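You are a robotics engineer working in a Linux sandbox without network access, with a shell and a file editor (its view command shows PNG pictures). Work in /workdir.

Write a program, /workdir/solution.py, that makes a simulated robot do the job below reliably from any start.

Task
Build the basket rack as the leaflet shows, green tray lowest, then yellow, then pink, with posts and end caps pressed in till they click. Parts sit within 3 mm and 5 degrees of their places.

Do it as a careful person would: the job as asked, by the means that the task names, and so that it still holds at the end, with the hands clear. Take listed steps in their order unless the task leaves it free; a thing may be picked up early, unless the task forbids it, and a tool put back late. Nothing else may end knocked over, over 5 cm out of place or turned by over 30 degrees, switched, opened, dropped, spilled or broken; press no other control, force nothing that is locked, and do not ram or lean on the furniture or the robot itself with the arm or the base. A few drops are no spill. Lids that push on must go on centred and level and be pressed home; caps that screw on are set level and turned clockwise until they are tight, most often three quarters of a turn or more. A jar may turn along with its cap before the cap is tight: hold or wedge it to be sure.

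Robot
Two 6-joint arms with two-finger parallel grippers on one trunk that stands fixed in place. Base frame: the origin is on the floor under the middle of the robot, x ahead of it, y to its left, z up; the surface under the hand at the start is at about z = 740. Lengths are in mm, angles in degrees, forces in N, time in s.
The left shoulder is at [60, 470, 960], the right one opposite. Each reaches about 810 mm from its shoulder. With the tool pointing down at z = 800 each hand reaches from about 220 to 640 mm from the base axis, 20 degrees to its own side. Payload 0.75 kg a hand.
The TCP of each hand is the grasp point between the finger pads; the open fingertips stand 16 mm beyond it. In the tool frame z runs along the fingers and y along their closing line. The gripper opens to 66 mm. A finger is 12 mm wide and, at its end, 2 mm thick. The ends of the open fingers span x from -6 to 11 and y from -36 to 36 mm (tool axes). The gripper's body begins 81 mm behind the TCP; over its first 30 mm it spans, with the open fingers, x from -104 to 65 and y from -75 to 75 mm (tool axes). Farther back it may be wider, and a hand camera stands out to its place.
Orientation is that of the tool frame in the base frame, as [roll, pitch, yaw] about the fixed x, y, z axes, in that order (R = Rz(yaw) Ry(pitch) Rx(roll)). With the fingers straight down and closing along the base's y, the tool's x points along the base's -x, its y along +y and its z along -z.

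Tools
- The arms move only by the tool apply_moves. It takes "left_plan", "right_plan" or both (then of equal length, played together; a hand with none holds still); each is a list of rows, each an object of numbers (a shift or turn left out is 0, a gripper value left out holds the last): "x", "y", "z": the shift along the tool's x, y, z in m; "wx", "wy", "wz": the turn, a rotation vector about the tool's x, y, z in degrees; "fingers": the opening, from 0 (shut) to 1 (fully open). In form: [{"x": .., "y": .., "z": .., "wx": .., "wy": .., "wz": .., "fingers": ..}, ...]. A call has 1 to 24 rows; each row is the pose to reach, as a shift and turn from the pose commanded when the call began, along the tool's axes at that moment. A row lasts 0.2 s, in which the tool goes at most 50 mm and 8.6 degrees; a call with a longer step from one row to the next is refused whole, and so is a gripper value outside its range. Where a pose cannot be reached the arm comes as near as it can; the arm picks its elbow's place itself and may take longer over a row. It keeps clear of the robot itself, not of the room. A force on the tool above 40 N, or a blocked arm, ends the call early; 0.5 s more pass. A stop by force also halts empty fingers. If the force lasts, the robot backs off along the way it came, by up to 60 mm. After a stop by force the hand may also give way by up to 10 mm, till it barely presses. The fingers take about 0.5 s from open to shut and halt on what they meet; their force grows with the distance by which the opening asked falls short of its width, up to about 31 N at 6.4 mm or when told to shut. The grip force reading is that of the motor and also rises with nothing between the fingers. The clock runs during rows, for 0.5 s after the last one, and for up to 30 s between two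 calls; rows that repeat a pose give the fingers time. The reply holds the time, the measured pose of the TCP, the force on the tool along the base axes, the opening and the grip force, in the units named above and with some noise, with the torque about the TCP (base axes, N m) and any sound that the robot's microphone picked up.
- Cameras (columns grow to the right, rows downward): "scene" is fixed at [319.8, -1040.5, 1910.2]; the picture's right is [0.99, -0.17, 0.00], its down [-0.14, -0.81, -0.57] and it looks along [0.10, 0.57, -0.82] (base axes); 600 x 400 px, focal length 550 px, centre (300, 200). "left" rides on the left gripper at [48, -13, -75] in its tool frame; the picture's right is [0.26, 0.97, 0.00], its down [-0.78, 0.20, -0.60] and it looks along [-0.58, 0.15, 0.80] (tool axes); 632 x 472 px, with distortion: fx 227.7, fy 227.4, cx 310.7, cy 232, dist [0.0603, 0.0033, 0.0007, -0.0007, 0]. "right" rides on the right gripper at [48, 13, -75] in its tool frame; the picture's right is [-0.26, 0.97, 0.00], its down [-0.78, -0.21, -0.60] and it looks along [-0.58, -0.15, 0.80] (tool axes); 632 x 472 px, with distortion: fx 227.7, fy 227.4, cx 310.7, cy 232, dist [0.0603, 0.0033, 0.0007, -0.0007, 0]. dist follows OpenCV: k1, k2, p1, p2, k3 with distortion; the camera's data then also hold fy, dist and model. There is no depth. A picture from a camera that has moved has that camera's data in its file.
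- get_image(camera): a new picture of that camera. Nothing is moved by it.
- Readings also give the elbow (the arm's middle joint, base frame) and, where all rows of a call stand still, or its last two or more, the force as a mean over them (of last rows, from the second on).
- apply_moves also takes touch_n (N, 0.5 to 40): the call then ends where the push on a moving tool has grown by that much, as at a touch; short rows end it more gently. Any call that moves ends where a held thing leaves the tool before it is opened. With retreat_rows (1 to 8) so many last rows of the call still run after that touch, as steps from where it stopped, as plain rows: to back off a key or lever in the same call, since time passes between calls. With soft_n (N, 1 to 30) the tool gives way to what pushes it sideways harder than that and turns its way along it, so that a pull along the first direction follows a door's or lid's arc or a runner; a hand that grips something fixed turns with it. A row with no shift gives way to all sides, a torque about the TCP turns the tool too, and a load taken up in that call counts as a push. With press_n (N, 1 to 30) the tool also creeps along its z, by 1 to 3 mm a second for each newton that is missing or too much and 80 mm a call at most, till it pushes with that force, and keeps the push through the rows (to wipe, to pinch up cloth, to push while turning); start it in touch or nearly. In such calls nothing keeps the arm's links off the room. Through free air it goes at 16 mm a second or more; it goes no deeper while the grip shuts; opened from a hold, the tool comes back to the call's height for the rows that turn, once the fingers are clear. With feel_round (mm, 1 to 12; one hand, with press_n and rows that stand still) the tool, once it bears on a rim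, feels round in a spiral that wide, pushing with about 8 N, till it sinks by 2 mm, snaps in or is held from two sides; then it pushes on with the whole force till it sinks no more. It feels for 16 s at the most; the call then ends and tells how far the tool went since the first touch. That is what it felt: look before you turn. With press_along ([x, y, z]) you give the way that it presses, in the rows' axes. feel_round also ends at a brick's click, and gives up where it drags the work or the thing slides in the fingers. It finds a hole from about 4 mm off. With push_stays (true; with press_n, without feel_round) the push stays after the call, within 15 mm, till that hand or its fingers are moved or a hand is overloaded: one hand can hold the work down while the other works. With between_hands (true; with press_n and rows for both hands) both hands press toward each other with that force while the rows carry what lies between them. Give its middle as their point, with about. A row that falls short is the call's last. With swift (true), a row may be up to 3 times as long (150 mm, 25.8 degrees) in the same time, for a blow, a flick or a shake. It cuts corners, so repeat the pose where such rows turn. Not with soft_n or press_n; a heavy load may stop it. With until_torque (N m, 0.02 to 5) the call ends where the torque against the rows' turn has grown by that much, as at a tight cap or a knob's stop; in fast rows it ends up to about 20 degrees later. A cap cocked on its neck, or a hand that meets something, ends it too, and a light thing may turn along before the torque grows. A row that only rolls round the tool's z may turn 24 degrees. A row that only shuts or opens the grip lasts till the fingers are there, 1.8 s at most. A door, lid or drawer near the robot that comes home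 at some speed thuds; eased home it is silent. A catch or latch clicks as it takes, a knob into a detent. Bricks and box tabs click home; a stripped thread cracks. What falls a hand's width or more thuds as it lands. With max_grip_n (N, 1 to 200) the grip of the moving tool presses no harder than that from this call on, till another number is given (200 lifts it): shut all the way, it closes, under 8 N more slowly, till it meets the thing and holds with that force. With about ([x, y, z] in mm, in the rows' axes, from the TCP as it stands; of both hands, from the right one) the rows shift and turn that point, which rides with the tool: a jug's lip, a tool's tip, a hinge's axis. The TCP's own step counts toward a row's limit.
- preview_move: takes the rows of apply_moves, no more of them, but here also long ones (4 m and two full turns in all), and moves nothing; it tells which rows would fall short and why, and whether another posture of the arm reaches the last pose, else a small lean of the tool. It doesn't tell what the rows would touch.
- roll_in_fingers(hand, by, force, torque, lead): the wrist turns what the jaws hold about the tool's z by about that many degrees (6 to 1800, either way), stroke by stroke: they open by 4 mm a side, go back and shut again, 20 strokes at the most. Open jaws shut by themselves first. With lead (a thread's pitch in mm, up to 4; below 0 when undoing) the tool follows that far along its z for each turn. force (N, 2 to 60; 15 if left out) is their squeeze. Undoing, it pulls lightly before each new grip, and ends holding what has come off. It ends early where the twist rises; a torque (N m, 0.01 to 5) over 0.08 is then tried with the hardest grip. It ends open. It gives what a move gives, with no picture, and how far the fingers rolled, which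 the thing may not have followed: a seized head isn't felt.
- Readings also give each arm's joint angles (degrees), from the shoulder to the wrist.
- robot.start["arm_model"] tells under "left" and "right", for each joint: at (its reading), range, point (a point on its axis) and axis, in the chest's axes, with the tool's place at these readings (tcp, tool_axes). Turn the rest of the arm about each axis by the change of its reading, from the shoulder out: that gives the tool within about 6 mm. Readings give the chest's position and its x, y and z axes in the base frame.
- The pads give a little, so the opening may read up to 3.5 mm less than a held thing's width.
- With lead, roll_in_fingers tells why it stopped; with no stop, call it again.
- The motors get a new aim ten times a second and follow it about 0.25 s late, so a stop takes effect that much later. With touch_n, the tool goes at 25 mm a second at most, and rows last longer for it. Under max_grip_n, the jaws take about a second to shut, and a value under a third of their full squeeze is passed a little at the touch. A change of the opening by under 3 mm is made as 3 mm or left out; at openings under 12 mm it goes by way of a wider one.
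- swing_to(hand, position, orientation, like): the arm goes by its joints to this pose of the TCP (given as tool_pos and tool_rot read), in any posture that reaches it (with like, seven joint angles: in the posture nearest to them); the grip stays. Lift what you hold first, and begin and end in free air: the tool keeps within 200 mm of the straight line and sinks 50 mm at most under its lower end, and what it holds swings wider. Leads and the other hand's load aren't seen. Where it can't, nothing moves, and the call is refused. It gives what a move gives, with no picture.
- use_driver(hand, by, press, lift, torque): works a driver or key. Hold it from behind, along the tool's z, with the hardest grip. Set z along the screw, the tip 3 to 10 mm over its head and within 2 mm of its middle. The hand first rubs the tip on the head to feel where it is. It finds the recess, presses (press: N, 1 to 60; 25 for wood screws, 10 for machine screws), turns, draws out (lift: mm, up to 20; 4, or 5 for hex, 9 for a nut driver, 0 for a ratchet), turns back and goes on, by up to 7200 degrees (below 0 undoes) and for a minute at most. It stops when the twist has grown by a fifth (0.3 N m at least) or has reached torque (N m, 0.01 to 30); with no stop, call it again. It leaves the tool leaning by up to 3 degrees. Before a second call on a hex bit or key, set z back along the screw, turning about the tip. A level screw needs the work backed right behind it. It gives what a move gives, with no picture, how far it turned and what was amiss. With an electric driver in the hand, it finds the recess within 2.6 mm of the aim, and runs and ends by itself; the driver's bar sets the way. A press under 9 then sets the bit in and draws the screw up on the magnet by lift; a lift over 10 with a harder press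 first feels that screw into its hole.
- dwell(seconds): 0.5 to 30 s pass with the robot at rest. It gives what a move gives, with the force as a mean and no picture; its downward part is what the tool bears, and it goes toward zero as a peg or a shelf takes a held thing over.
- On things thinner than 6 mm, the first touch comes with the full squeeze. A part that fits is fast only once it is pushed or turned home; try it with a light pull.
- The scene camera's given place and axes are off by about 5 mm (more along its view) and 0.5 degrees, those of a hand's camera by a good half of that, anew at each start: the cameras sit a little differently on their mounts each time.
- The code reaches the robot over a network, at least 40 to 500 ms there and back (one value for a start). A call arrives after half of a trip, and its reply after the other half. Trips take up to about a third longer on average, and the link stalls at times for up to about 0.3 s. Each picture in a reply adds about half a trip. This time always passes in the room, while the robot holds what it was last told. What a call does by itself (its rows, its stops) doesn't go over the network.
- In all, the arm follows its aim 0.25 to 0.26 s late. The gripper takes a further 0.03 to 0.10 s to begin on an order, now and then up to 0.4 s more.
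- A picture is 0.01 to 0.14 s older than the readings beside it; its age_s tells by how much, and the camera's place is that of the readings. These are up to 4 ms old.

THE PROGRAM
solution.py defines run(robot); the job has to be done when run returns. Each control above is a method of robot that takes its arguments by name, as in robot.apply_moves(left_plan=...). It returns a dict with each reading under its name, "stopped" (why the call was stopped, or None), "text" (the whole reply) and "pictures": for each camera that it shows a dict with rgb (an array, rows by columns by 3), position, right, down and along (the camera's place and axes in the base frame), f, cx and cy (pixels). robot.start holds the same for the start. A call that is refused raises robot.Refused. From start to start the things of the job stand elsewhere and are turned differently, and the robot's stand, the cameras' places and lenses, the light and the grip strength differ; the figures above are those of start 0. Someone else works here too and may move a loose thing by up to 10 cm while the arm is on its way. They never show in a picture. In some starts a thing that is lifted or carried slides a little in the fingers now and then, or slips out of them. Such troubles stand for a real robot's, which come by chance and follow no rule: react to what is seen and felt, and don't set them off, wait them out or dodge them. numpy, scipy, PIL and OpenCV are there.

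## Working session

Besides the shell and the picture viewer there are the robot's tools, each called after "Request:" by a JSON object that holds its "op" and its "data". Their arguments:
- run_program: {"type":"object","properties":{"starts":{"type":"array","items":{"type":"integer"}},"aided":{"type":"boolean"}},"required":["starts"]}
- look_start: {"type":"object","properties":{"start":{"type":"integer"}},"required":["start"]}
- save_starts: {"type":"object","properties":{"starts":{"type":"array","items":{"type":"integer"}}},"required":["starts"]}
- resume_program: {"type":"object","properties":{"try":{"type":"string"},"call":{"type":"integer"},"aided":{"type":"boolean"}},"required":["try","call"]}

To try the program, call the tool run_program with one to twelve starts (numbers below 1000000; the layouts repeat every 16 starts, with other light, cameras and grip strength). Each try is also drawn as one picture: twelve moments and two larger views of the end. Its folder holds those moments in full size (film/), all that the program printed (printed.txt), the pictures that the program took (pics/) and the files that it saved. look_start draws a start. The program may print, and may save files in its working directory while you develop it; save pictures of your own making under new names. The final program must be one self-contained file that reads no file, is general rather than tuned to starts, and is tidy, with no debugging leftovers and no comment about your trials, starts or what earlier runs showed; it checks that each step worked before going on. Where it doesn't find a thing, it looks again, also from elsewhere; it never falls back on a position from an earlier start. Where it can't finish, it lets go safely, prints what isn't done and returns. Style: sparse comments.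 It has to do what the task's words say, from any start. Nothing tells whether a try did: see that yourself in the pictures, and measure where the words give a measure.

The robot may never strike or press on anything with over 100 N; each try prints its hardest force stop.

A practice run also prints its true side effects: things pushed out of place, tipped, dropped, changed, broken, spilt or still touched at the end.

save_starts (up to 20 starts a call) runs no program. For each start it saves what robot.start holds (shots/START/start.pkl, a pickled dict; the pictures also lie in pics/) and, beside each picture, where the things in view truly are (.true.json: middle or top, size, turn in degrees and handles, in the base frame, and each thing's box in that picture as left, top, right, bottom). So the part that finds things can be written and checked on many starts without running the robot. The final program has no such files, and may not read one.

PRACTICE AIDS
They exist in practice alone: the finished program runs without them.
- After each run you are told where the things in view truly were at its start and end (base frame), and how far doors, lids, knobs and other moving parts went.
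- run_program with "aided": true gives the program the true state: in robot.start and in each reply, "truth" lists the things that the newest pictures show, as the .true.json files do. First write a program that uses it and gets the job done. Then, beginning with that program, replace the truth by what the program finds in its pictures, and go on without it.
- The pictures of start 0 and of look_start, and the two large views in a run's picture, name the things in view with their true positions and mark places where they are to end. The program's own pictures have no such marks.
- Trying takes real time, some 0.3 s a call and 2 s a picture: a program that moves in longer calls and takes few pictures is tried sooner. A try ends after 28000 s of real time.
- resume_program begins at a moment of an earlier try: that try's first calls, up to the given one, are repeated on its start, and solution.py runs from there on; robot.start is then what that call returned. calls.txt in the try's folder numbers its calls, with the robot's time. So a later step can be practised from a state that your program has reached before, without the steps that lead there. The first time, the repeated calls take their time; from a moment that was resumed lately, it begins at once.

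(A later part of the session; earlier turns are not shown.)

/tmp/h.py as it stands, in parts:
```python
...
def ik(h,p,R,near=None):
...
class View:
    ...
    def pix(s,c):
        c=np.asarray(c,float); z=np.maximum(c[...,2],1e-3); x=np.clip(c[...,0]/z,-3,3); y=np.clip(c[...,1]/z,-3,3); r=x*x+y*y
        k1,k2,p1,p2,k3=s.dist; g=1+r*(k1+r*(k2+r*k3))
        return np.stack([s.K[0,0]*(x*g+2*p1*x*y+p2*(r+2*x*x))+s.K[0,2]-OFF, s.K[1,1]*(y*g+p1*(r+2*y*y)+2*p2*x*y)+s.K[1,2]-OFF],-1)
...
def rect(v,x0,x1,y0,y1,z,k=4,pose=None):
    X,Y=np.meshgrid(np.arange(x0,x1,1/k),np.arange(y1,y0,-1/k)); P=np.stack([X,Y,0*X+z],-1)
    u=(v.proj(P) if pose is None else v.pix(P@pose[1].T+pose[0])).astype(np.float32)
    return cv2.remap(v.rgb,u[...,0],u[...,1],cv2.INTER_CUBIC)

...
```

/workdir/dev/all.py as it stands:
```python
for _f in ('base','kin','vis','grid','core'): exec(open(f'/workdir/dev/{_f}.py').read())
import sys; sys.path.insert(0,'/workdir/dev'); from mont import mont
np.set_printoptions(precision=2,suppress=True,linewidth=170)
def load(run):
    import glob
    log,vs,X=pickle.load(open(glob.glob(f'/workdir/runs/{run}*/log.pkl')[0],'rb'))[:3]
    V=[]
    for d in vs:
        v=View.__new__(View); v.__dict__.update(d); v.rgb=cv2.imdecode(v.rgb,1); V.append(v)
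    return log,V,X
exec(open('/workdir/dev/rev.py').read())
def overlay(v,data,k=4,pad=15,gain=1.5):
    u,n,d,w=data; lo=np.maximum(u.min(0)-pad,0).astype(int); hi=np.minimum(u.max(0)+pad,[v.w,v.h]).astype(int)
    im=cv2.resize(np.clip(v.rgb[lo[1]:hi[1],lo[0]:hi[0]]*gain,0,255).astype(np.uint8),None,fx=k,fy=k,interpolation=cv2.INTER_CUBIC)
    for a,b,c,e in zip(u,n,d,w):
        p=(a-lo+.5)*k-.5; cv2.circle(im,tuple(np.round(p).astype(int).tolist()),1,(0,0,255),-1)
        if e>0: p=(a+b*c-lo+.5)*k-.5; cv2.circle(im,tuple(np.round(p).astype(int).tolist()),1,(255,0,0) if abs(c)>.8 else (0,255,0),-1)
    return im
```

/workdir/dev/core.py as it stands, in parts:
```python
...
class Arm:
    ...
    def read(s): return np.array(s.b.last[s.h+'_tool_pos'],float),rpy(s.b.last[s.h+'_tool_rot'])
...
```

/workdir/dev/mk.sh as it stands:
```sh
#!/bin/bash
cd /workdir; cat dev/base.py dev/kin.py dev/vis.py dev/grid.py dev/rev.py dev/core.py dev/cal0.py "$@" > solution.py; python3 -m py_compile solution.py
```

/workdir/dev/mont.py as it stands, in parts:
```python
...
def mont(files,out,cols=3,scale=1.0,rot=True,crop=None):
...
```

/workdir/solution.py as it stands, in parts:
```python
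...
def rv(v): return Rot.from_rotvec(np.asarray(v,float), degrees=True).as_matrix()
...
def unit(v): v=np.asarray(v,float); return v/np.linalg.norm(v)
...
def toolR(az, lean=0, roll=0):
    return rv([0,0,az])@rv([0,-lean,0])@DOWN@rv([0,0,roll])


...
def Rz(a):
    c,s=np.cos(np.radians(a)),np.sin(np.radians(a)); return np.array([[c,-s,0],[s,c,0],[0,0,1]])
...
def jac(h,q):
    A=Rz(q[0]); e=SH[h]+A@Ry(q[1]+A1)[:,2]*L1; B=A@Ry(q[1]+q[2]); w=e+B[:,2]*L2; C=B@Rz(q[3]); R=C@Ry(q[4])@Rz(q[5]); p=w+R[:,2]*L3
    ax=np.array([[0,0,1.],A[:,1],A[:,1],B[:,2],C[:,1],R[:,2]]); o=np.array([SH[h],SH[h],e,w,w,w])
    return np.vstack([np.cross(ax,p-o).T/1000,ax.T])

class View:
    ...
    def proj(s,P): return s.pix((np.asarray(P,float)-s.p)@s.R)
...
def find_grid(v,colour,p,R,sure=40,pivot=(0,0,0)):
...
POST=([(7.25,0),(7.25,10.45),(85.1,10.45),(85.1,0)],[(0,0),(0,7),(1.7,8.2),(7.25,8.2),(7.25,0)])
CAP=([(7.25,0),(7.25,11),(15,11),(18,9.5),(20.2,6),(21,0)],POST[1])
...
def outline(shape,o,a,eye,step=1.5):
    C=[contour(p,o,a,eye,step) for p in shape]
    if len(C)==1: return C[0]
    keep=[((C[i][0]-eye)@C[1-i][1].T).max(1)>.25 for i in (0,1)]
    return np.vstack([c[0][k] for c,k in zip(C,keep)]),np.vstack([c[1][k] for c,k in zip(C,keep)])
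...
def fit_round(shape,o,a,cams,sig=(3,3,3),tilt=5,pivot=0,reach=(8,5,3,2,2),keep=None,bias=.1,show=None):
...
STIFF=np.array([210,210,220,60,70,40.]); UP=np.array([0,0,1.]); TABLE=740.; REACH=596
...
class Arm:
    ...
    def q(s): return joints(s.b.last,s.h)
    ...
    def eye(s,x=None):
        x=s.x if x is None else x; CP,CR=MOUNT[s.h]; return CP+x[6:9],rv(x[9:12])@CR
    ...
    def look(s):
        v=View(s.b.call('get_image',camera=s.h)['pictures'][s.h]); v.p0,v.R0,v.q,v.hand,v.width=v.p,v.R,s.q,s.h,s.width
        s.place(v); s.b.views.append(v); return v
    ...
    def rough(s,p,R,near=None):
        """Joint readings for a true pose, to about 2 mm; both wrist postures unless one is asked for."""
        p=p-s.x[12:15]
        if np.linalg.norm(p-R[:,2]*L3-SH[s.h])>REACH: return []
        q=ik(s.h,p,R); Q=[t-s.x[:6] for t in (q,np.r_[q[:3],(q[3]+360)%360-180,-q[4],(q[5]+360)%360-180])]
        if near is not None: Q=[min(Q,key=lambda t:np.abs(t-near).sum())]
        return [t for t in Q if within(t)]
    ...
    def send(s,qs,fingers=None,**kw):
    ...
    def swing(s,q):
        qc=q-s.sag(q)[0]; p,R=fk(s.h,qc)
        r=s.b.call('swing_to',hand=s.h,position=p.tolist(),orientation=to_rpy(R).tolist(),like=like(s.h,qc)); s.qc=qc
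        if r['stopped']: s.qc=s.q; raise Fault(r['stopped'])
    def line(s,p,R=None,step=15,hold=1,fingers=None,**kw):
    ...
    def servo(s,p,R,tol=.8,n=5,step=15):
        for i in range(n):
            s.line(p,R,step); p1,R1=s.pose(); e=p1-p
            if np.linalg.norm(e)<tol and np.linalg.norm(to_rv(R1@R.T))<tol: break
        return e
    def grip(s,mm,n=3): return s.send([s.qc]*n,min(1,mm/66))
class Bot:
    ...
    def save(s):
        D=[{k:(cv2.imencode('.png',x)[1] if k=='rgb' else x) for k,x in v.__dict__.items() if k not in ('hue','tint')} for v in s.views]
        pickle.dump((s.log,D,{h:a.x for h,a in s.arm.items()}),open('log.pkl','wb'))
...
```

View /workdir/v/a.png

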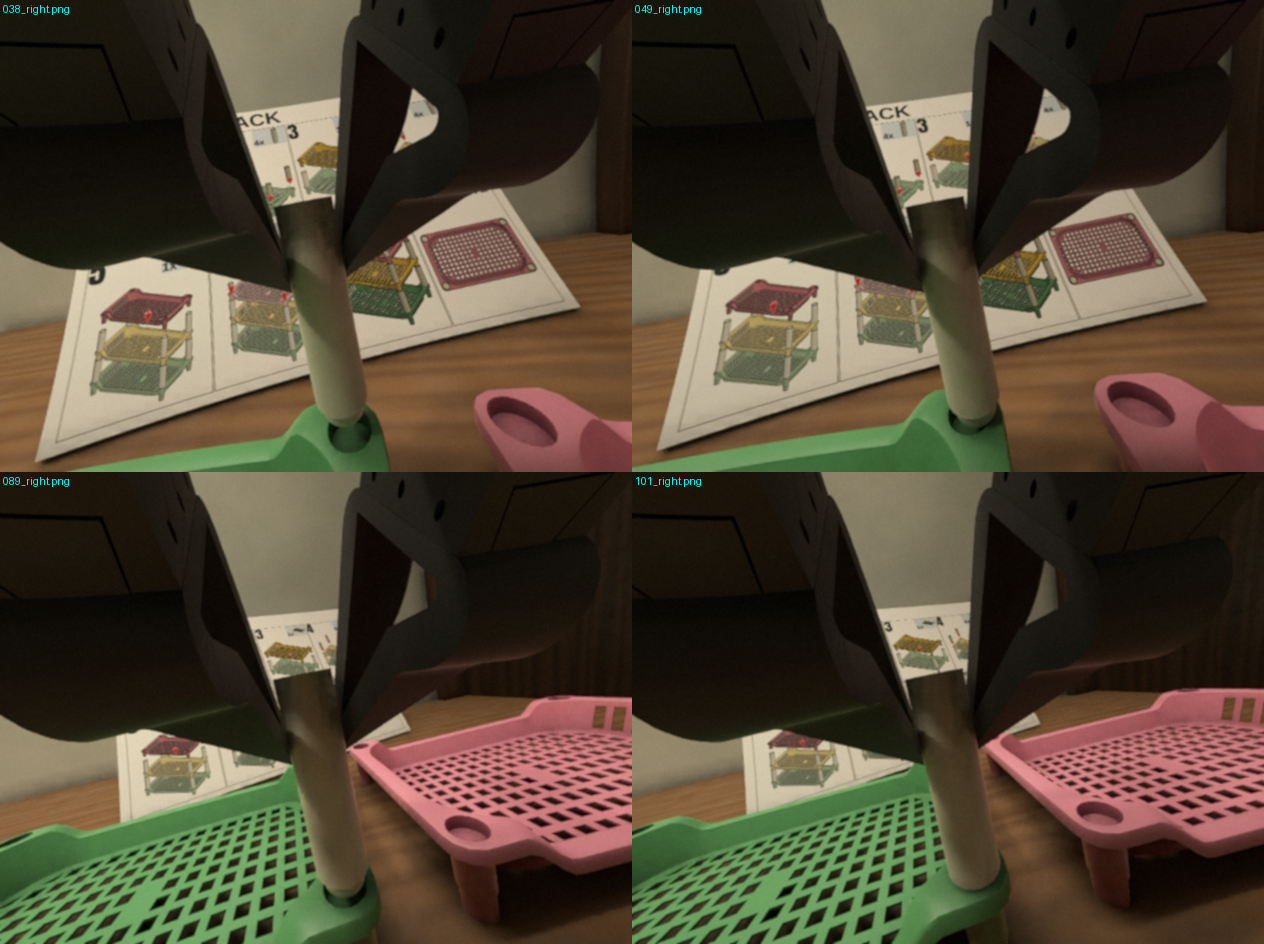

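```bash
cd /workdir; cat > dev/mkr.sh <<'E'
#!/bin/bash
# mkr.sh RUN file: build solution.py with the calibration of that run
cd /workdir; python3 - "$1" > /tmp/calx.py <<'P'
import pickle,glob,sys
X=pickle.load(open(glob.glob(f'/workdir/runs/{sys.argv[1]}*/log.pkl')[0],'rb'))[2]
print('CALX=',{h:[round(float(t),4) for t in x] for h,x in X.items()})
P
shift; dev/mk.sh /tmp/calx.py "$@"
E
chmod +x dev/mkr.sh
cat > dev/x1.py <<'E'
RING=([(0,0),(0,8.85),(.02,8.85),(.02,0)],)
def hold_R(a,r,lean,flip=False):
    c,s=np.cos(np.radians(lean)),np.sin(np.radians(lean)); z=-a*c+r*s; x=(-a*s-r*c)*(-1 if flip else 1)
    return np.column_stack([x,np.cross(z,x),z])
def hidden(v,u,shape,o,a,pad=2):
    X,_=outline(shape,o,a,v.p); h=cv2.convexHull(v.proj(X).astype(np.float32))
    return np.array([cv2.pointPolygonTest(h,(float(x),float(y)),True)>-pad for x,y in u])
def goto(a,p,R):
    Q=a.rough(p,R); q=min(Q,key=lambda q:np.abs(q-a.q).sum()+3*abs(q[3])); a.swing(q)
def insert(b,a,held,shape,t,col,uv,R,back=60):
    tp,tR=np.array([t[0],t[1],740.]),Rz(t[2]); H=tp+tR@[*uv,44]; st={}
    def see(tag,ring=True):
        nonlocal tp,tR,H
        v=a.look(); f=fit_round(shape,held[0],held[1],[(v,*a.eye())],pivot=60 if shape is POST else 11,sig=(1.5,1.5,1.5),tilt=2,bias=.15); held[:]=f['o'],f['a']
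        p,Rt=v.tool; g=find_grid(v,col,tp,tR,10); r=None
        if g and g['n']>40 and g['margin']>4: tp,tR=g['p'],g['R']; H=tp+tR@[*uv,44]
        if ring:
            r=fit_round(RING,H,UP,[(v,v.p,v.R)],sig=(2,2,.4),tilt=.01,reach=(6,4,3,2),keep=lambda v,u,X:~hidden(v,u,shape,p+Rt@held[0],Rt@held[1]))
            d=r['o']-H
            if r['good']>.4 and r['n']>12: H=r['o']
        e=p+Rt@held[0]-H
        print(tag,'e',e,'tilt',np.degrees(Rt@held[1])[:2],'held',held[0],round(f['good'],2),'grid',g and (g['n'],round(g['margin'])),'ring',r and (d,round(r['good'],2),r['n']),'F',a.force); return e
    def aim(dz):
        ax=R@held[1]; Rn=rv(np.degrees(np.cross(ax,UP)))@R
        return H+[0,0,dz]-Rn@held[0],Rn
    p,Rn=aim(90); bk=-unit(R[:,2]*[1,1,0])*back
    goto(a,p+bk,Rn); a.line(p+bk-[0,0,30],Rn); see('far',False)
    a.line(*aim(35),step=15); a.line(*aim(12),step=8); see('12')
    a.servo(*aim(3),tol=.7); e=see('3')
    if np.hypot(*e[:2])>.8: a.servo(*aim(2.5),tol=.6); see('2.5')
    p,Rn=aim(-5.5); a.line(p,Rn,step=2); e=see('in',False)
    return see,e,H
def press(b,a,top=30,limit=6):
    q0=a.qc.copy(); J=jac(a.h,a.q); p0=a.pose()[0]; n=b.snaps
    for F in range(3,top,3):
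        dq=np.degrees(J.T@[0,0,-F,0,0,0]/STIFF)
        a.send([q0+dq]*2); d=a.pose()[0]-p0; print(' ',F,d,a.force,a.width)
        if np.linalg.norm(d)>limit or b.snaps>n: break
    a.send([q0+dq*.5,q0,q0]); print('  eased',a.pose()[0]-p0,a.force); return b.snaps>n
TIPS=np.array([[x,0,17.5] for x in (-1.5,7.5)])
def pick(b,a,shape,o,ax,r,lean,g,floor):
    piv=60 if shape is POST else 11
    def pose():
        R=hold_R(ax,unit(r-ax*(r@ax)),lean)
        if shape is CAP:
            c=TIPS[(TIPS@R[2]).argmin()]; return o+g*ax-R@c,R
        p=o+g*ax-R@[3,0,3]; low=(p[2]+TIPS@R[2]).min()
        return p+R[:,2]*max(0,floor-low)/R[2,2],R
    P,R=pose(); goto(a,P-R[:,2]*70+[0,0,40],R); a.grip(40); v1=a.look()
    a.servo(P-R[:,2]*35,R,tol=2); v2=a.look()
    f=fit_round(shape,o,ax,[(v,v.p,v.R) for v in (v1,v2)],pivot=piv,sig=(3,3,1),tilt=3,reach=(12,8,5,3,2)); print('part',f['o'],f['a'].round(3).tolist(),f['good'],f['o']-o)
    o,ax=f['o'],f['a']; P,R=pose()
    print('servo',a.servo(P,R)); a.grip(0); p,Rt=a.pose(); held=[Rt.T@(o-p),Rt.T@ax]; print('held',held,a.width)
    a.line(P+[0,0,110],R); return held
def top_press(b,a,T,R):
    c=TIPS[(TIPS@R[2]).argmin()]; P=T-R@c
    a.grip(0); a.servo(P+[0,0,15],R,tol=1.5); a.servo(P+[0,0,3],R,tol=.8); a.look(); print('F0',a.force)
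    for dz in (0,-3,-6): a.line(P+[0,0,dz],R,step=2); print(' down',dz,a.pose()[0]-P,a.force)
    a.look(); ok=press(b,a,36,8); a.look(); a.line(P+[0,0,40],R); a.look()
def rim_grip(side,tilt,lean,depth):
    e=np.array([0,-139.5,41.5])
    c,s=np.cos(np.radians(tilt)),np.sin(np.radians(tilt)); n=np.array([0,-c,-s]); t=np.array([0,s,-c])
    R=rv([tilt,0,0])@toolR(180,-lean,180) if lean<0 else rv([tilt,0,0])@toolR(180,lean)
    R=rv([tilt,0,0])@toolR(180 if lean>0 else 0,abs(lean))
    c=TIPS[(TIPS@(R.T@t)).argmax()]
    T=Rz(side+90); mid=e-5.5*n
    p=mid-R@[3,0,0]; p=p+R[:,2]*(depth-(p+R@c-mid)@t)/(R[:,2]@t)
    return T@p,T@R,T@mid
E
cat > dev/e12.py <<'E'
def run(robot):
    np.set_printoptions(precision=1,suppress=True,linewidth=190)
    b=Bot(robot); a=b.arm['right']; l=b.arm['left']
    for h in CALX: b.arm[h].x=np.array(CALX[h])
    T=[[576.0,-161.1,-90.1],[590.2,182.4,-81.3],[575.3,-476.6,-90.1]]; off=np.array([3.5,-1.5,0])
    try:
        held=pick(b,a,CAP,np.array([393,-447,740.])+off,UP,Rz(-20)[:,0],40,8.75,741.5)
        R=toolR(-10,40); see,e,H=insert(b,a,held,CAP,T[2],'pink',(126.2,73.9),R)
        press(b,a); see('pressed',False); a.grip(34); a.line(a.pose()[0]+[-20,0,50]); a.look()
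        ax=Rz(-138+180)[:,0]; c=np.array([406,-545,750.5])+off
        goto(a,c+[-20,0,170],toolR(0,-22)); v=a.look()
        fs=[fit_round(POST,c-s*ax*42.5,s*ax,[(v,v.p,v.R)],pivot=42,sig=(4,4,.5),tilt=4,reach=(12,8,5,3,2)) for s in (1,-1)]; print([(f['o'],f['a'],f['good']) for f in fs])
        f=max(fs,key=lambda f:f['good'])
        held=pick(b,a,POST,f['o'],f['a'],-UP,60,58,741.5)
        R=toolR(35,60); see,e,H=insert(b,a,held,POST,T[0],'green',(126.2,73.9),R)
        press(b,a,7); e=see('pressed',False); a.grip(34); a.line(a.pose()[0]+[-30,-20,45]); v=a.look()
        f=fit_round(POST,H-[0,0,6],UP,[(v,v.p,v.R)],pivot=0,sig=(1,1,1),tilt=3,keep=lambda v,u,X:X[:,2]>H[2]+2); print('free post',f['o']-H,f['a'].round(3).tolist(),f['good'])
        top_press(b,a,f['o']+85.1*f['a'],toolR(35,45))
        a.line(a.pose()[0]+[0,0,60])
    finally: b.save()
E
dev/mkr.sh 012_start0 dev/x1.py dev/e12.py
```

```text
(no output)
```

Request:
{"op": "resume_program", "data": {"try": "012_start0", "call": 44}}

```text
start 0: the program crashed; ended at 73 s after 9 calls; force stops 0; side effects: rk cap is still touched; picture: runs/014_start0/film.png
truly, at the start (base frame, mm): basket tray middle [572.0, -160.0, 762.0], turned -90.0 degrees; basket tray middle [585.0, 183.0, 762.0], turned -81.0 degrees; basket tray middle [572.0, -475.0, 762.0], turned -90.0 degrees; rack post middle [361.0, 139.0, 751.0], turned -162.0 degrees; rack post middle [412.0, 17.0, 786.0], turned -90.0 degrees; rack post middle [412.0, -38.0, 786.0], turned -90.0 degrees; rack post middle [457.0, -97.0, 751.0], turned 66.0 degrees; rack post middle [433.0, -171.0, 751.0], turned -63.0 degrees; rack post middle [412.0, -283.0, 786.0], turned -90.0 degrees; rack post middle [412.0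, -338.0, 786.0], turned -90.0 degrees; rack post middle [406.0, -545.0, 751.0], turned -138.0 degrees; end cap middle [406.0, 231.0, 750.0], turned -120.0 degrees; end cap middle [446.0, 160.0, 750.0], turned 107.0 degrees; end cap middle [393.0, -447.0, 750.0], turned -100.0 degrees; end cap middle [342.0, -630.0, 750.0], turned 91.0 degrees
truly, at the end (base frame, mm): basket tray middle [572.0, -160.0, 762.0], turned -90.0 degrees; basket tray middle [585.0, 183.0, 762.0], turned -81.0 degrees; basket tray middle [572.0, -475.0, 762.0], turned -90.0 degrees; rack post middle [361.0, 139.0, 751.0], turned -162.0 degrees; rack post middle [412.0, 17.0, 786.0], turned -90.0 degrees; rack post middle [412.0, -38.0, 786.0], turned -90.0 degrees; rack post middle [457.0, -97.0, 751.0], turned 66.0 degrees; rack post middle [433.0, -171.0, 751.0], turned -63.0 degrees; rack post middle [412.0, -338.0, 786.0], turned -90.0 degrees; rack post middle [406.0, -545.0, 751.0], turned -138.0 degrees; end cap middle [406.0, 231.0, 750.0], turned -120.0 degrees; end cap middle [446.0, 160.0, 750.0], turned 107.0 degrees; end cap middle [390.0, -447.0, 858.0], turned -100.0 degrees; end cap middle [342.0, -630.0, 750.0], turned 91.0 degrees
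part [ 396.4 -447.9  740.2] [-0.025, 0.012, 1.0] 0.731323778629303 [-0.1  0.6  0.2]
servo [ 0.6 -0.  -0.2]
held [array([13.9, -0.9, 23.1]), array([-0.6,  0. , -0.8])] 20.3
Traceback (most recent call last):
  File "solution.py", line 466, in run
    R=toolR(-10,40); see,e,H=insert(b,a,held,CAP,T[2],'pink',(126.2,73.9),R)
                             ~~~~~~^^^^^^^^^^^^^^^^^^^^^^^^^^^^^^^^^^^^^^^^^
  File "solution.py", line 417, in insert
    goto(a,p+bk,Rn); a.line(p+bk-[0,0,30],Rn); see('far',False)
    ~~~~^^^^^^^^^^^
  File "solution.py", line 399, in goto
    Q=a.rough(p,R); q=min(Q,key=lambda q:np.abs(q-a.q).sum()+3*abs(q[3])); a.swing(q)
                                                                           ~~~~~~~^^^
  File "solution.py", line 307, in swing
    r=s.b.call('swing_to',hand=s.h,position=p.tolist(),orientation=to_rpy(R).tolist(),like=like(s.h,qc)); s.qc=qc
  File "solution.py", line 331, in call
    r=getattr(s.r,name)(**kw)
Refused: it found no way there; nothing moved
```

```bash
cd /workdir; python3 -c "
exec(open('dev/all.py').read())
log,V,X=load('014')
for n,kw,r in log[-2:]: print(n,r['right_joint angles'],r['right_tool_pos'],r['right_tool_rot'],r['text'][-300:])
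print(ik('right',[590,-593,894],toolR(-10,40)))
"; tail -4 runs/014*/calls.txt; grep -h "found no way" -r runs/*/printed.txt | head
```

```text
apply_moves [18.0, 23.3, 0.0, 148.3, 45.8, -34.7, -10.0] [389.3, -448.8, 764.5] [-179.4, 41.0, 160.4] idth: 20.3
right_grasp_force: 30.8
right_joint angles: [18.0, 23.3, 0.0, 148.3, 45.8, -34.7, -10.0]
right_elbow: [225.3, -416.9, 1212.0]
right joints allow a turn about the tool's z of: [180.0, -160.0]
chest position: [-0.1, 0.1, 959.9]
chest axes: [[1.0, 0.0, 0.0], [0.0, 1.0, 0.0], [0.0, 0.0, 1.0]]
apply_moves [18.4, -4.5, 0.0, 147.7, 97.3, -24.1, -66.5] [385.8, -446.7, 871.6] [179.9, 40.4, 159.5] width: 20.3
right_grasp_force: 30.7
right_joint angles: [18.4, -4.5, 0.0, 147.7, 97.3, -24.1, -66.5]
right_elbow: [94.0, -459.1, 1264.1]
right joints allow a turn about the tool's z of: [240.0, -110.0]
chest position: [-0.1, 0.1, 959.9]
chest axes: [[1.0, 0.0, 0.0], [0.0, 1.0, 0.0], [0.0, 0.0, 1.0]]
[-14.01  21.93 102.29   9.36  16.06 -12.08]
49 66.3 s get_image
50 68.0 s apply_moves
51 69.6 s apply_moves
52 72.2 s apply_moves
Refused: it found no way there; nothing moved
```

```bash
cd /workdir; python3 -c "
exec(open('dev/all.py').read())
ims=[]
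for s in range(16):
    log,V,X=load(('012' if s<8 else '013')+f'_start{s}/'[:-1]+'') if s!=1 else load('012_start1')
    im=rect(V[0],240,1040,-850,520,740,k=.36); ims.append(np.ascontiguousarray(np.rot90(im)))
mont(ims,'v/a.png',4,1,rot=False)
"
```

```text
(no output)
```

View /workdir/v/a.png

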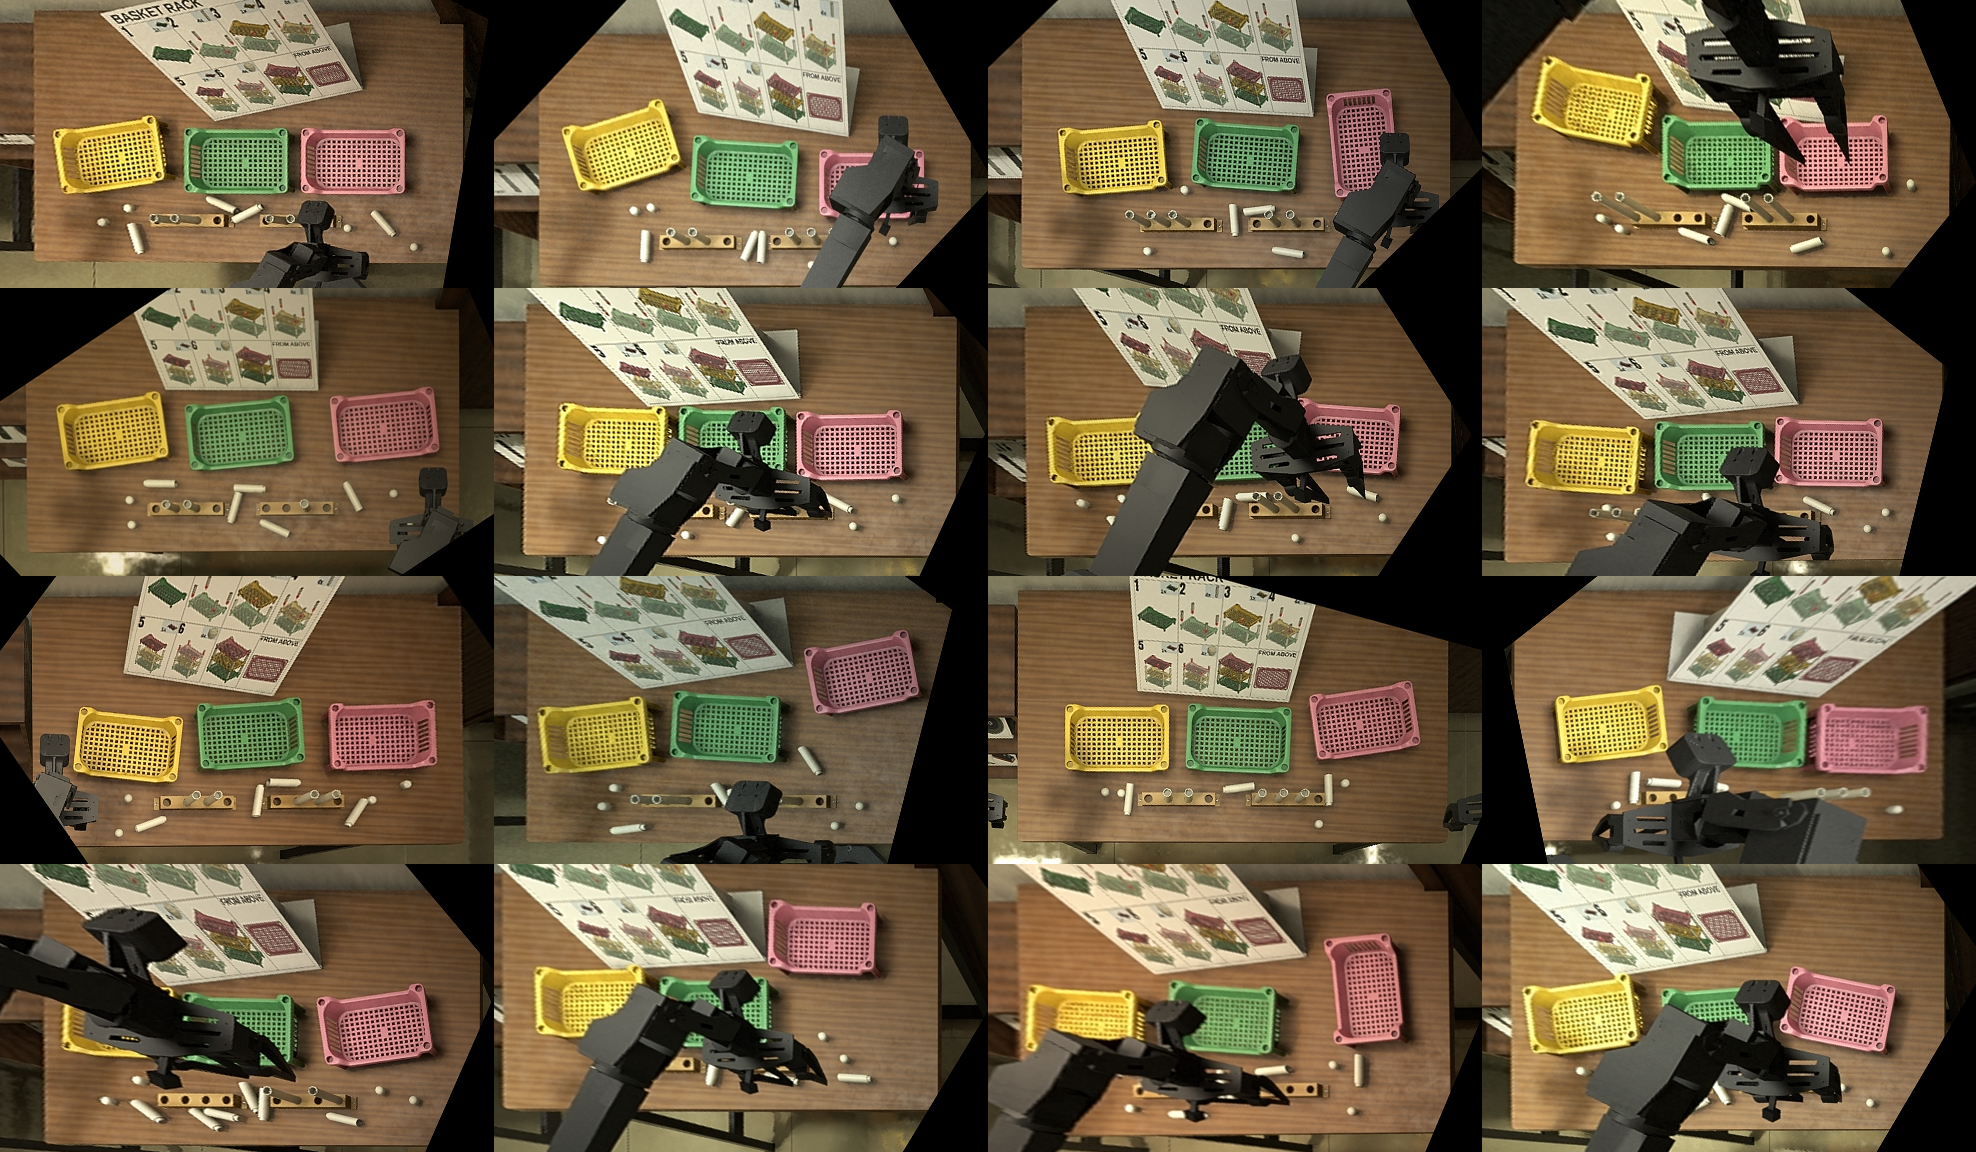

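```bash
cd /workdir; python3 -c "
exec(open('dev/all.py').read())
log,V,X=load('013_start12')
mont([v.rgb for v in V if v.hand],'v/a.png',5,.62)
"
```

```text
(no output)
```

View /workdir/v/a.png

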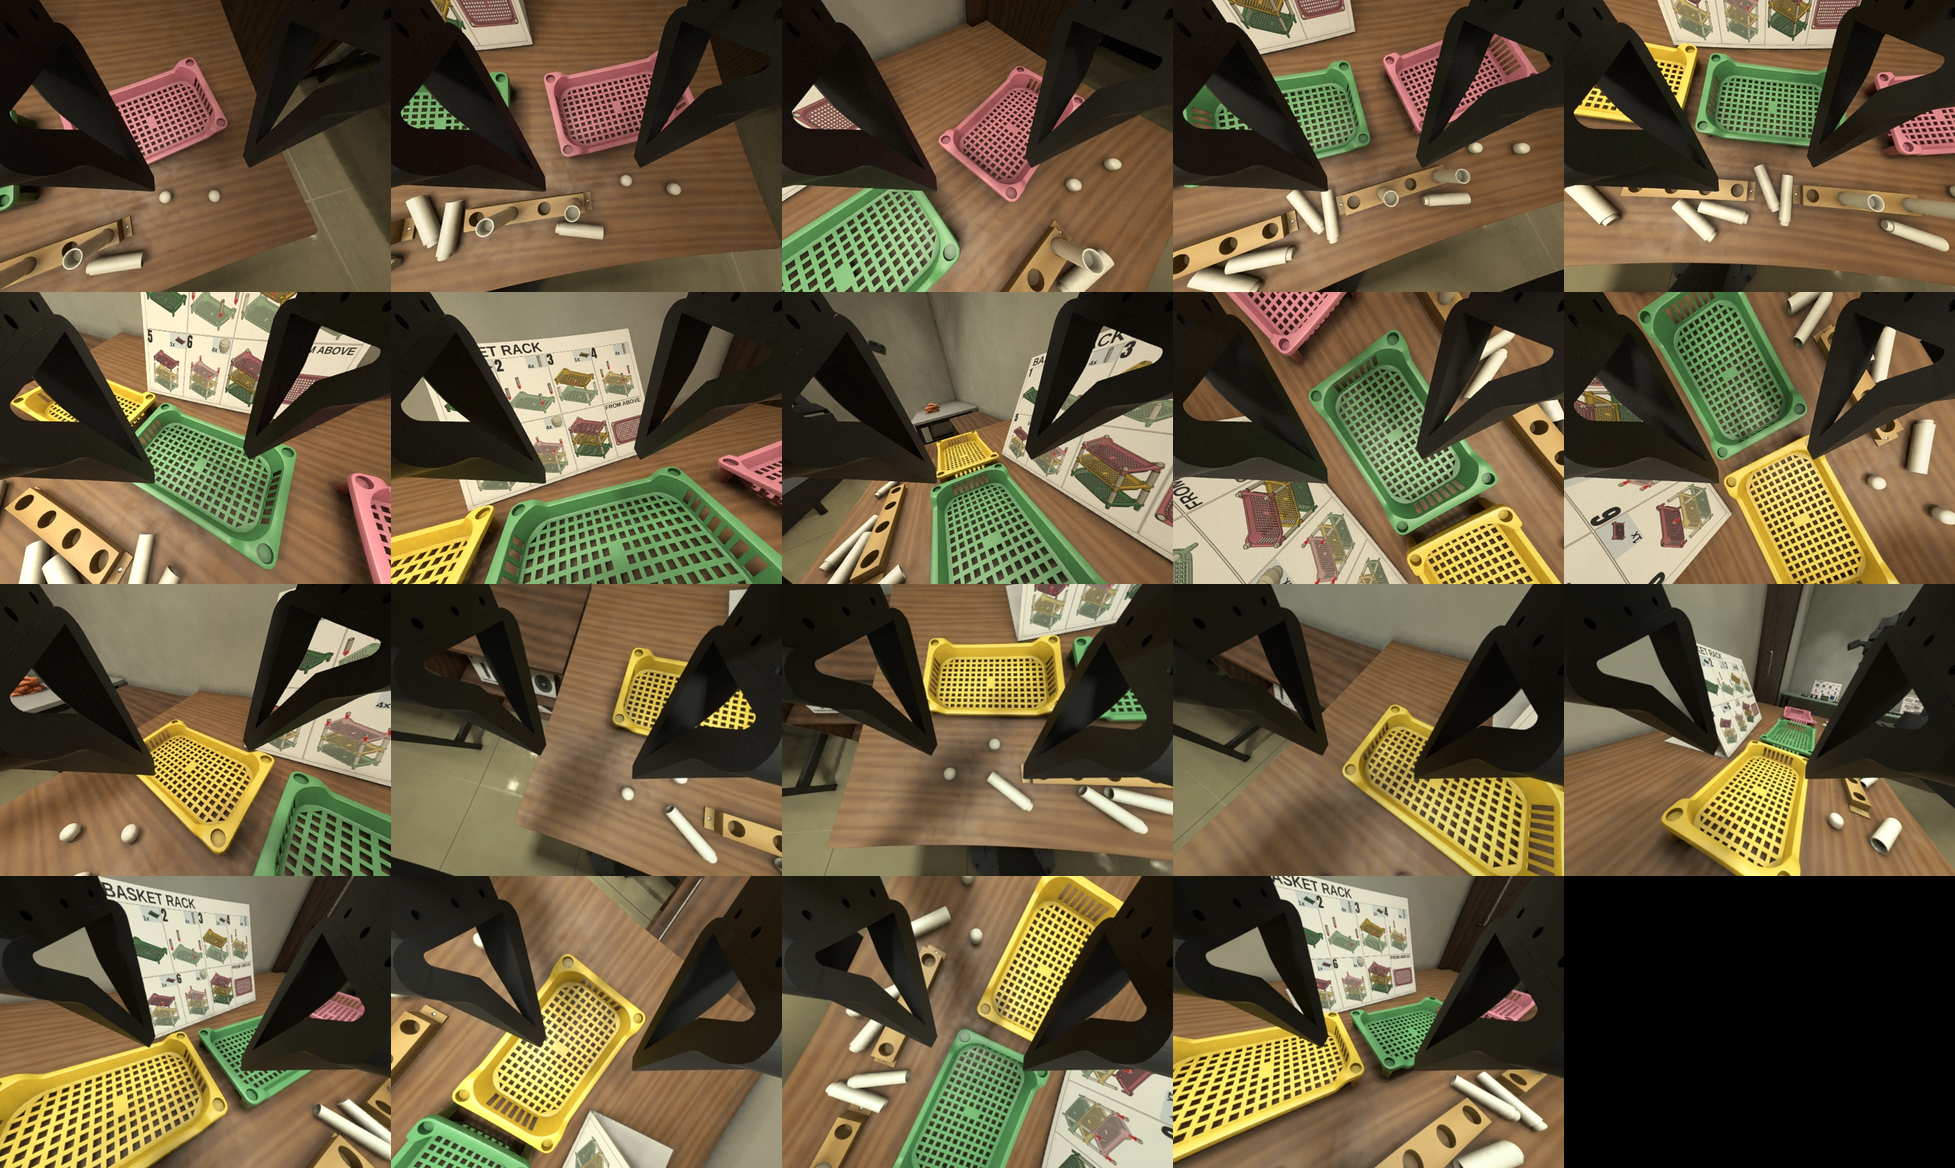

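```bash
cd /workdir; cat >> dev/all.py <<'E'
def sv(s): return load(('012' if s<8 else '013')+f'_start{s}/.'[:-2]) if s!=1 else load('012_start1')
def truth(s):
    import json,glob
    T={}
    for n,kw,r in sv(s)[0]:
        t=r.get('truth') or []
        for x in (t['things'] if isinstance(t,dict) else t): T[x['name'],tuple(np.round(x['centre']))]=x
    return list(T.values())
E
python3 -c "
exec(open('dev/all.py').read())
print(truth(0)[3]); print(set(t['name'] for s in range(16) for t in truth(s)))
for s in range(16):
    log,V,X=sv(s); T=truth(s)
    for h in ('right','left'):
        W=[v for v in V if v.hand==h]; out=[]
        def samp(P):
            C=[]
            for v in W:
                u=np.round(v.proj(np.array(P))).astype(int); ok=(u>=0).all(1)&(u<[v.w,v.h]).all(1)&(((np.array(P)-v.p)@v.R[:,2])>20); C+=list(v.rgb[u[ok,1],u[ok,0]])
            C=np.array(C,float); C=C[C.max(1)>50]; m=np.median(C,0); L=np.log(C+4); return '%3d %.2f %.2f'%(m[1],*np.median(L[:,:2]-L[:,1:],0))
        g=[t for t in T if t['name']=='basket tray']; g=sorted(g,key=lambda t:t['centre'][1])
        hx=412 if s not in (1,12,13) else (362 if s!=13 else 462); dy=0 if hx==412 else (-50 if hx==362 else 50)
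        print(s,h[0],'tab',samp([[x,y,740] for x in range(hx-90,hx-40,10) for y in range(-600,300,20)]),'| lying',samp([np.array(t['centre'])+[0,0,6] for t in T if t['name']=='rack post' and t['centre'][2]<760]),'| stand',samp([np.array(t['centre'])+[0,0,z] for z in (0,15,30) for t in T if t['name']=='rack post' and t['centre'][2]>760]),'| cap',samp([np.array(t['centre'])+[0,0,3] for t in T if t['name']=='end cap']),'| hold',samp([[hx,y+dy,770] for y in (45,-10,-65,-255,-310,-365)]),'|',*[samp([np.array([*t['centre'][:2],749])])+' |' for t in g])
" | cut -c1-200
```

```text
{'name': 'rack post', 'centre': [361.0, 139.0, 751.0], 'size': [21.0, 21.0, 85.0], 'yaw': -162.0, 'tilt': 90, 'foot_top_z': [740.0, 761.0]}
{'rack post', 'leaflet', 'end cap', 'basket tray'}
0 r tab 107 0.27 0.36 | lying 221 0.05 0.16 | stand 131 0.10 0.26 | cap 206 0.06 0.17 | hold 123 0.21 0.40 | 134 0.47 -0.01 | 185 -0.32 0.43 | 222 0.09 0.71 |
0 l tab 110 0.25 0.38 | lying 229 0.01 0.13 | stand 115 0.06 0.24 | cap 215 0.02 0.15 | hold 139 0.17 0.44 | 147 0.37 -0.02 | 178 -0.45 0.47 | 229 0.10 0.71 |
1 r tab 143 0.21 0.30 | lying 243 0.01 0.02 | stand 142 0.09 0.25 | cap 240 0.01 0.05 | hold 177 0.11 0.33 | 162 0.35 -0.02 | 223 -0.32 0.35 | 235 0.02 0.37 |
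1 l tab 145 0.25 0.36 | lying 252 0.01 0.02 | stand 158 0.09 0.25 | cap 247 0.03 0.07 | hold 160 0.13 0.39 | 183 0.33 0.01 | 223 -0.38 0.44 | 251 0.01 0.43 |
2 r tab 132 0.20 0.29 | lying 236 0.01 0.11 | stand 125 0.09 0.31 | cap 229 0.01 0.13 | hold 132 0.15 0.38 | 143 0.42 -0.05 | 187 -0.42 0.41 | 239 0.04 0.63 |
2 l tab 137 0.22 0.33 | lying 255 0.00 0.00 | stand 154 0.05 0.21 | cap 254 0.00 0.13 | hold 160 0.14 0.39 | 151 0.38 -0.01 | 198 -0.45 0.44 | 254 0.00 0.58 |
3 r tab 114 0.24 0.37 | lying 175 0.06 0.22 | stand  84 0.18 0.44 | cap  78 0.17 0.31 | hold 142 0.19 0.48 | 129 0.43 0.02 | 183 -0.31 0.42 | 206 0.10 0.77 |
3 l tab 117 0.21 0.38 | lying 235 -0.02 0.14 | stand 127 0.04 0.27 | cap 193 -0.00 0.18 | hold 144 0.12 0.43 | 140 0.38 -0.01 | 184 -0.37 0.41 | 224 0.07 0.70 |
4 r tab 108 0.22 0.38 | lying 222 0.00 0.13 | stand 120 0.08 0.34 | cap 197 0.02 0.20 | hold 127 0.17 0.45 | 125 0.43 0.02 | 174 -0.42 0.50 | 206 0.07 0.80 |
4 l tab 128 0.25 0.43 | lying 255 0.00 0.06 | stand 140 0.07 0.32 | cap 253 0.00 0.14 | hold 154 0.18 0.53 | 150 0.43 0.06 | 210 -0.43 0.52 | 252 0.00 0.81 |
5 r tab 121 0.17 0.32 | lying 222 -0.03 0.15 | stand 110 0.04 0.25 | cap 212 -0.03 0.15 | hold 126 0.10 0.38 | 135 0.38 -0.04 | 197 -0.44 0.42 | 244 -0.01 0.68 |
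5 l tab 104 0.31 0.42 | lying 221 0.06 0.15 | stand 139 0.11 0.28 | cap 157 0.09 0.22 | hold 140 0.18 0.33 | 133 0.46 0.03 | 168 -0.39 0.52 | 212 0.11 0.75 |
6 r tab 107 0.23 0.36 | lying 212 0.00 0.15 | stand 122 0.05 0.23 | cap 218 0.01 0.15 | hold 110 0.15 0.38 | 129 0.43 -0.01 | 181 -0.37 0.44 | 215 0.05 0.71 |
6 l tab 122 0.26 0.38 | lying 252 0.00 0.08 | stand 149 0.07 0.26 | cap 248 0.02 0.14 | hold 154 0.19 0.45 | 141 0.42 0.01 | 188 -0.42 0.48 | 243 0.04 0.69 |
7 r tab 120 0.24 0.36 | lying 244 0.02 0.16 | stand 145 0.10 0.33 | cap 219 0.03 0.18 | hold 150 0.20 0.42 | 139 0.44 0.01 | 204 -0.35 0.44 | 253 0.01 0.70 |
7 l tab 109 0.23 0.37 | lying 225 -0.01 0.11 | stand 135 0.04 0.23 | cap 225 -0.01 0.09 | hold 129 0.15 0.42 | 158 0.35 -0.01 | 170 -0.44 0.48 | 211 0.03 0.68 |
8 r tab 112 0.26 0.38 | lying 181 0.06 0.21 | stand  92 0.13 0.34 | cap 168 0.07 0.22 | hold 114 0.19 0.42 | 127 0.46 0.02 | 179 -0.33 0.45 | 231 0.05 0.63 |
8 l tab 104 0.30 0.41 | lying 206 0.05 0.18 | stand 139 0.10 0.27 | cap 181 0.07 0.20 | hold 138 0.23 0.48 |  84 0.40 0.06 | 165 -0.38 0.49 | 210 0.10 0.70 |
9 r tab 124 0.18 0.32 | lying 246 -0.01 0.10 | stand 120 0.05 0.28 | cap 233 -0.01 0.14 | hold 138 0.12 0.36 | 138 0.40 -0.02 | 201 -0.43 0.42 | 233 0.04 0.72 |
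9 l tab 122 0.22 0.37 | lying 254 0.00 0.10 | stand 155 0.04 0.25 | cap 238 0.00 0.15 | hold 167 0.12 0.40 | 140 0.41 -0.02 | 199 -0.49 0.47 | 238 0.06 0.77 |
10 r tab 126 0.22 0.37 | lying 234 0.03 0.20 | stand 136 0.06 0.31 | cap 190 0.03 0.22 | hold 146 0.18 0.45 | 138 0.44 0.02 | 200 -0.37 0.48 | 244 0.04 0.69 |
10 l tab 109 0.20 0.39 | lying 215 -0.03 0.14 | stand 138 -0.01 0.25 | cap 176 -0.02 0.20 | hold 126 0.09 0.41 | 139 0.35 0.00 | 171 -0.48 0.48 | 224 0.00 0.72 |
11 r tab 131 0.24 0.31 | lying 249 0.01 0.10 | stand 128 0.07 0.25 | cap 232 0.05 0.16 | hold 146 0.18 0.37 | 134 0.46 -0.03 | 203 -0.36 0.42 | 240 0.06 0.73 |
11 l tab 118 0.28 0.37 | lying 251 0.02 0.10 | stand 152 0.09 0.24 | cap 190 0.06 0.16 | hold 151 0.20 0.43 | 127 0.41 -0.02 | 188 -0.40 0.47 | 227 0.09 0.74 |
12 r tab 115 0.26 0.34 | lying 218 0.05 0.17 | stand 112 0.19 0.33 | cap 151 0.09 0.20 | hold 165 0.20 0.45 | 135 0.47 -0.00 | 184 -0.32 0.43 | 220 0.12 0.85 |
numpy/_core/fromnumeric.py:3860: RuntimeWarning: Mean of empty slice.
  return _methods._mean(a, axis=axis, dtype=dtype,
numpy/_core/_methods.py:136: RuntimeWarning: invalid value encountered in divide
  ret = um.true_divide(
Traceback (most recent call last):
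  File "<string>", line 15, in <module>
    print(s,h[0],'tab',samp([[x,y,740] for x in range(hx-90,hx-40,10) for y in range(-600,300,20)]),'| lying',samp([np.array(t['centre'])+[0,0,6] for t in T if t['name']=='rack post' and t['centre'][2]<760]),'| stand',samp([np.array(t['centre'])+[0,0,z] for z in (0,15,30) for t in T if t['name']=='rack post' and t['centre'][2]>760]),'| cap',samp([np.array(t['centre'])+[0,0,3] for t in T if t['name']=='end cap']),'| hold',samp([[hx,y+dy,770] for y in (45,-10,-65,-255,-310,-365)]),'|',*[samp([np.array([*t['centre'][:2],749])])+' |' for t in g])
                                                                                                                                                                                                                          ~~~~^^^^^^^^^^^^^^^^^^^^^^^^^^^^^^^^^^^^^^^^^^^^^^^^^^^^^^^^^^^^^^^^^^^^^^^^^^^^^^^^^^^^^^^^^^^^^^^^^^^^^^^^^^^^^^^^
  File "<string>", line 12, in samp
    C=np.array(C,float); C=C[C.max(1)>50]; m=np.median(C,0); L=np.log(C+4); return '%3d %.2f %.2f'%(m[1],*np.median(L[:,:2]-L[:,1:],0))
                                                                                   ~~~~~~~~~~~~~~~^~~~~~~~~~~~~~~~~~~~~~~~~~~~~~~~~~~~~
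ValueError: cannot convert float NaN to integer
```

```bash
cd /workdir; cat > dev/find.py <<'E'

FINGER=np.array([[x,y,z] for z,x0,x1,t in ((18.5,-3,9,3),(0,-8,12,11),(-20,-16,19,19),(-40,-23,24,24),(-55,-29,28,27),(-68,-29,28,27)) for x in (x0,x1) for y in (-1,t)],float)
MAPX,MAPY=np.meshgrid(np.arange(200,1000,2.),np.arange(-880,560,2.),indexing='ij')
def ramp(x,a,b): return np.clip((x-a)/(b-a),0,1)
def unhidden(v):
    if not hasattr(v,'open'):
        m=np.ones((v.h,v.w),np.uint8); p,R=v.tool
        for s in (1,-1):
            u=v.proj(((FINGER+[0,v.width/2,0])*[1,s,1])@R.T+p).clip(-3000,3000)
            cv2.fillConvexPoly(m,cv2.convexHull(u.astype(np.int32)),0)
        v.open=m
    return v.open
def tones(rgb):
    L=np.log(rgb.astype(np.float32)+4); return np.stack([L[...,0]-L[...,1],L[...,1]-L[...,2],L[...,1]],-1)
def wood_tone(views):
    T=np.vstack([tones(v.rgb[::4,::4])[unhidden(v)[::4,::4]>0] for v in views]); t=np.array([.24,.36,4.8])
    for r in (.16,.1,.06): t=np.median(T[(np.hypot(*(T[:,:2]-t[:2]).T)<r)&(T[:,2]>4.2)],0)
    return t.astype(np.float32)
KINDS=('green','yellow','pink','white','pale','tan','wood')
def kinds(v,wood):
    a,b,l=np.moveaxis(tones(cv2.GaussianBlur(v.rgb,(0,0),.7))-wood,-1,0); lit=ramp(l,-1.1,-.8)
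    pale=ramp(a,-.07,-.13)*ramp(a,-.42,-.34)*ramp(b,.04,-.03)*lit
    return np.stack([ramp(a,-.35,-.48)*lit,ramp(a,-.02,-.08)*ramp(a,-.42,-.34)*ramp(b,.14,.22)*lit,ramp(a,0,.06)*ramp(b,-.15,-.25)*lit,
        pale*ramp(b,-.04,-.12)*ramp(l,-.05,.25),pale,ramp(np.hypot(a+.07,b-.08),.1,.05)*ramp(l,-.15,.1),ramp(np.hypot(a,b),.11,.06)*lit],-1)
def top_map(views,z,names,X=MAPX,Y=MAPY):
    S=0; W=0; P=np.stack([X,Y,0*X+z],-1).astype(np.float32); ch=[KINDS.index(n) for n in names]
    for v in views:
        d=P-v.p.astype(np.float32); c=d@v.R.astype(np.float32); u=v.pix(c).astype(np.float32); r=np.linalg.norm(d,axis=2)
        w=cv2.remap(unhidden(v),u[...,0],u[...,1],cv2.INTER_NEAREST)*(c[...,2]>30)*ramp(-d[...,2]/r,.4,.8)*(200/r)**2
        S=S+cv2.remap(np.ascontiguousarray(v.kinds[...,ch]),u[...,0],u[...,1],cv2.INTER_LINEAR).reshape(*X.shape,-1)*w[...,None]/255; W=W+w
    return np.moveaxis(S/(W[...,None]+.02),-1,0).astype(np.float32),W
E
sed -i "s/exec(open('\/workdir\/dev\/rev.py').read())/exec(open('\/workdir\/dev\/rev.py').read()); exec(open('\/workdir\/dev\/find.py').read())/" dev/all.py
cat >> dev/all.py <<'E'
def prep(s):
    log,V,X=sv(s); V=[v for v in V if v.hand]
    for h in ('left','right'):
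        w=wood_tone([v for v in V if v.hand==h])
        for v in V:
            if v.hand==h: v.kinds=(kinds(v,w)*255).astype(np.uint8)
    return V
def show(M): return np.ascontiguousarray((np.clip(M,0,1)*255).astype(np.uint8)[::-1,::-1])
E
python3 -c "
exec(open('dev/all.py').read())
ims=[]
for s in (12,1,3):
    V=prep(s); t=time.time()
    M,W=top_map(V,751,KINDS); print(time.time()-t)
    ims.append(show(np.einsum('kij,kc->ijc',M,np.array([[0,.7,0],[.8,.8,0],[.8,.2,.6],[1,1,1],[0,0,.2],[.3,.1,0],[.3,.15,0]]))))
    A,W=top_map(V,770,['tan']); B,W=top_map(V,828,['pale']); ims.append(show(np.stack([A[0],B[0],B[0]],-1)))
mont(ims,'v/a.png',2,1.2,rot=False)
"
```

```text
0.5706431865692139
0.41173362731933594
0.5003354549407959
```

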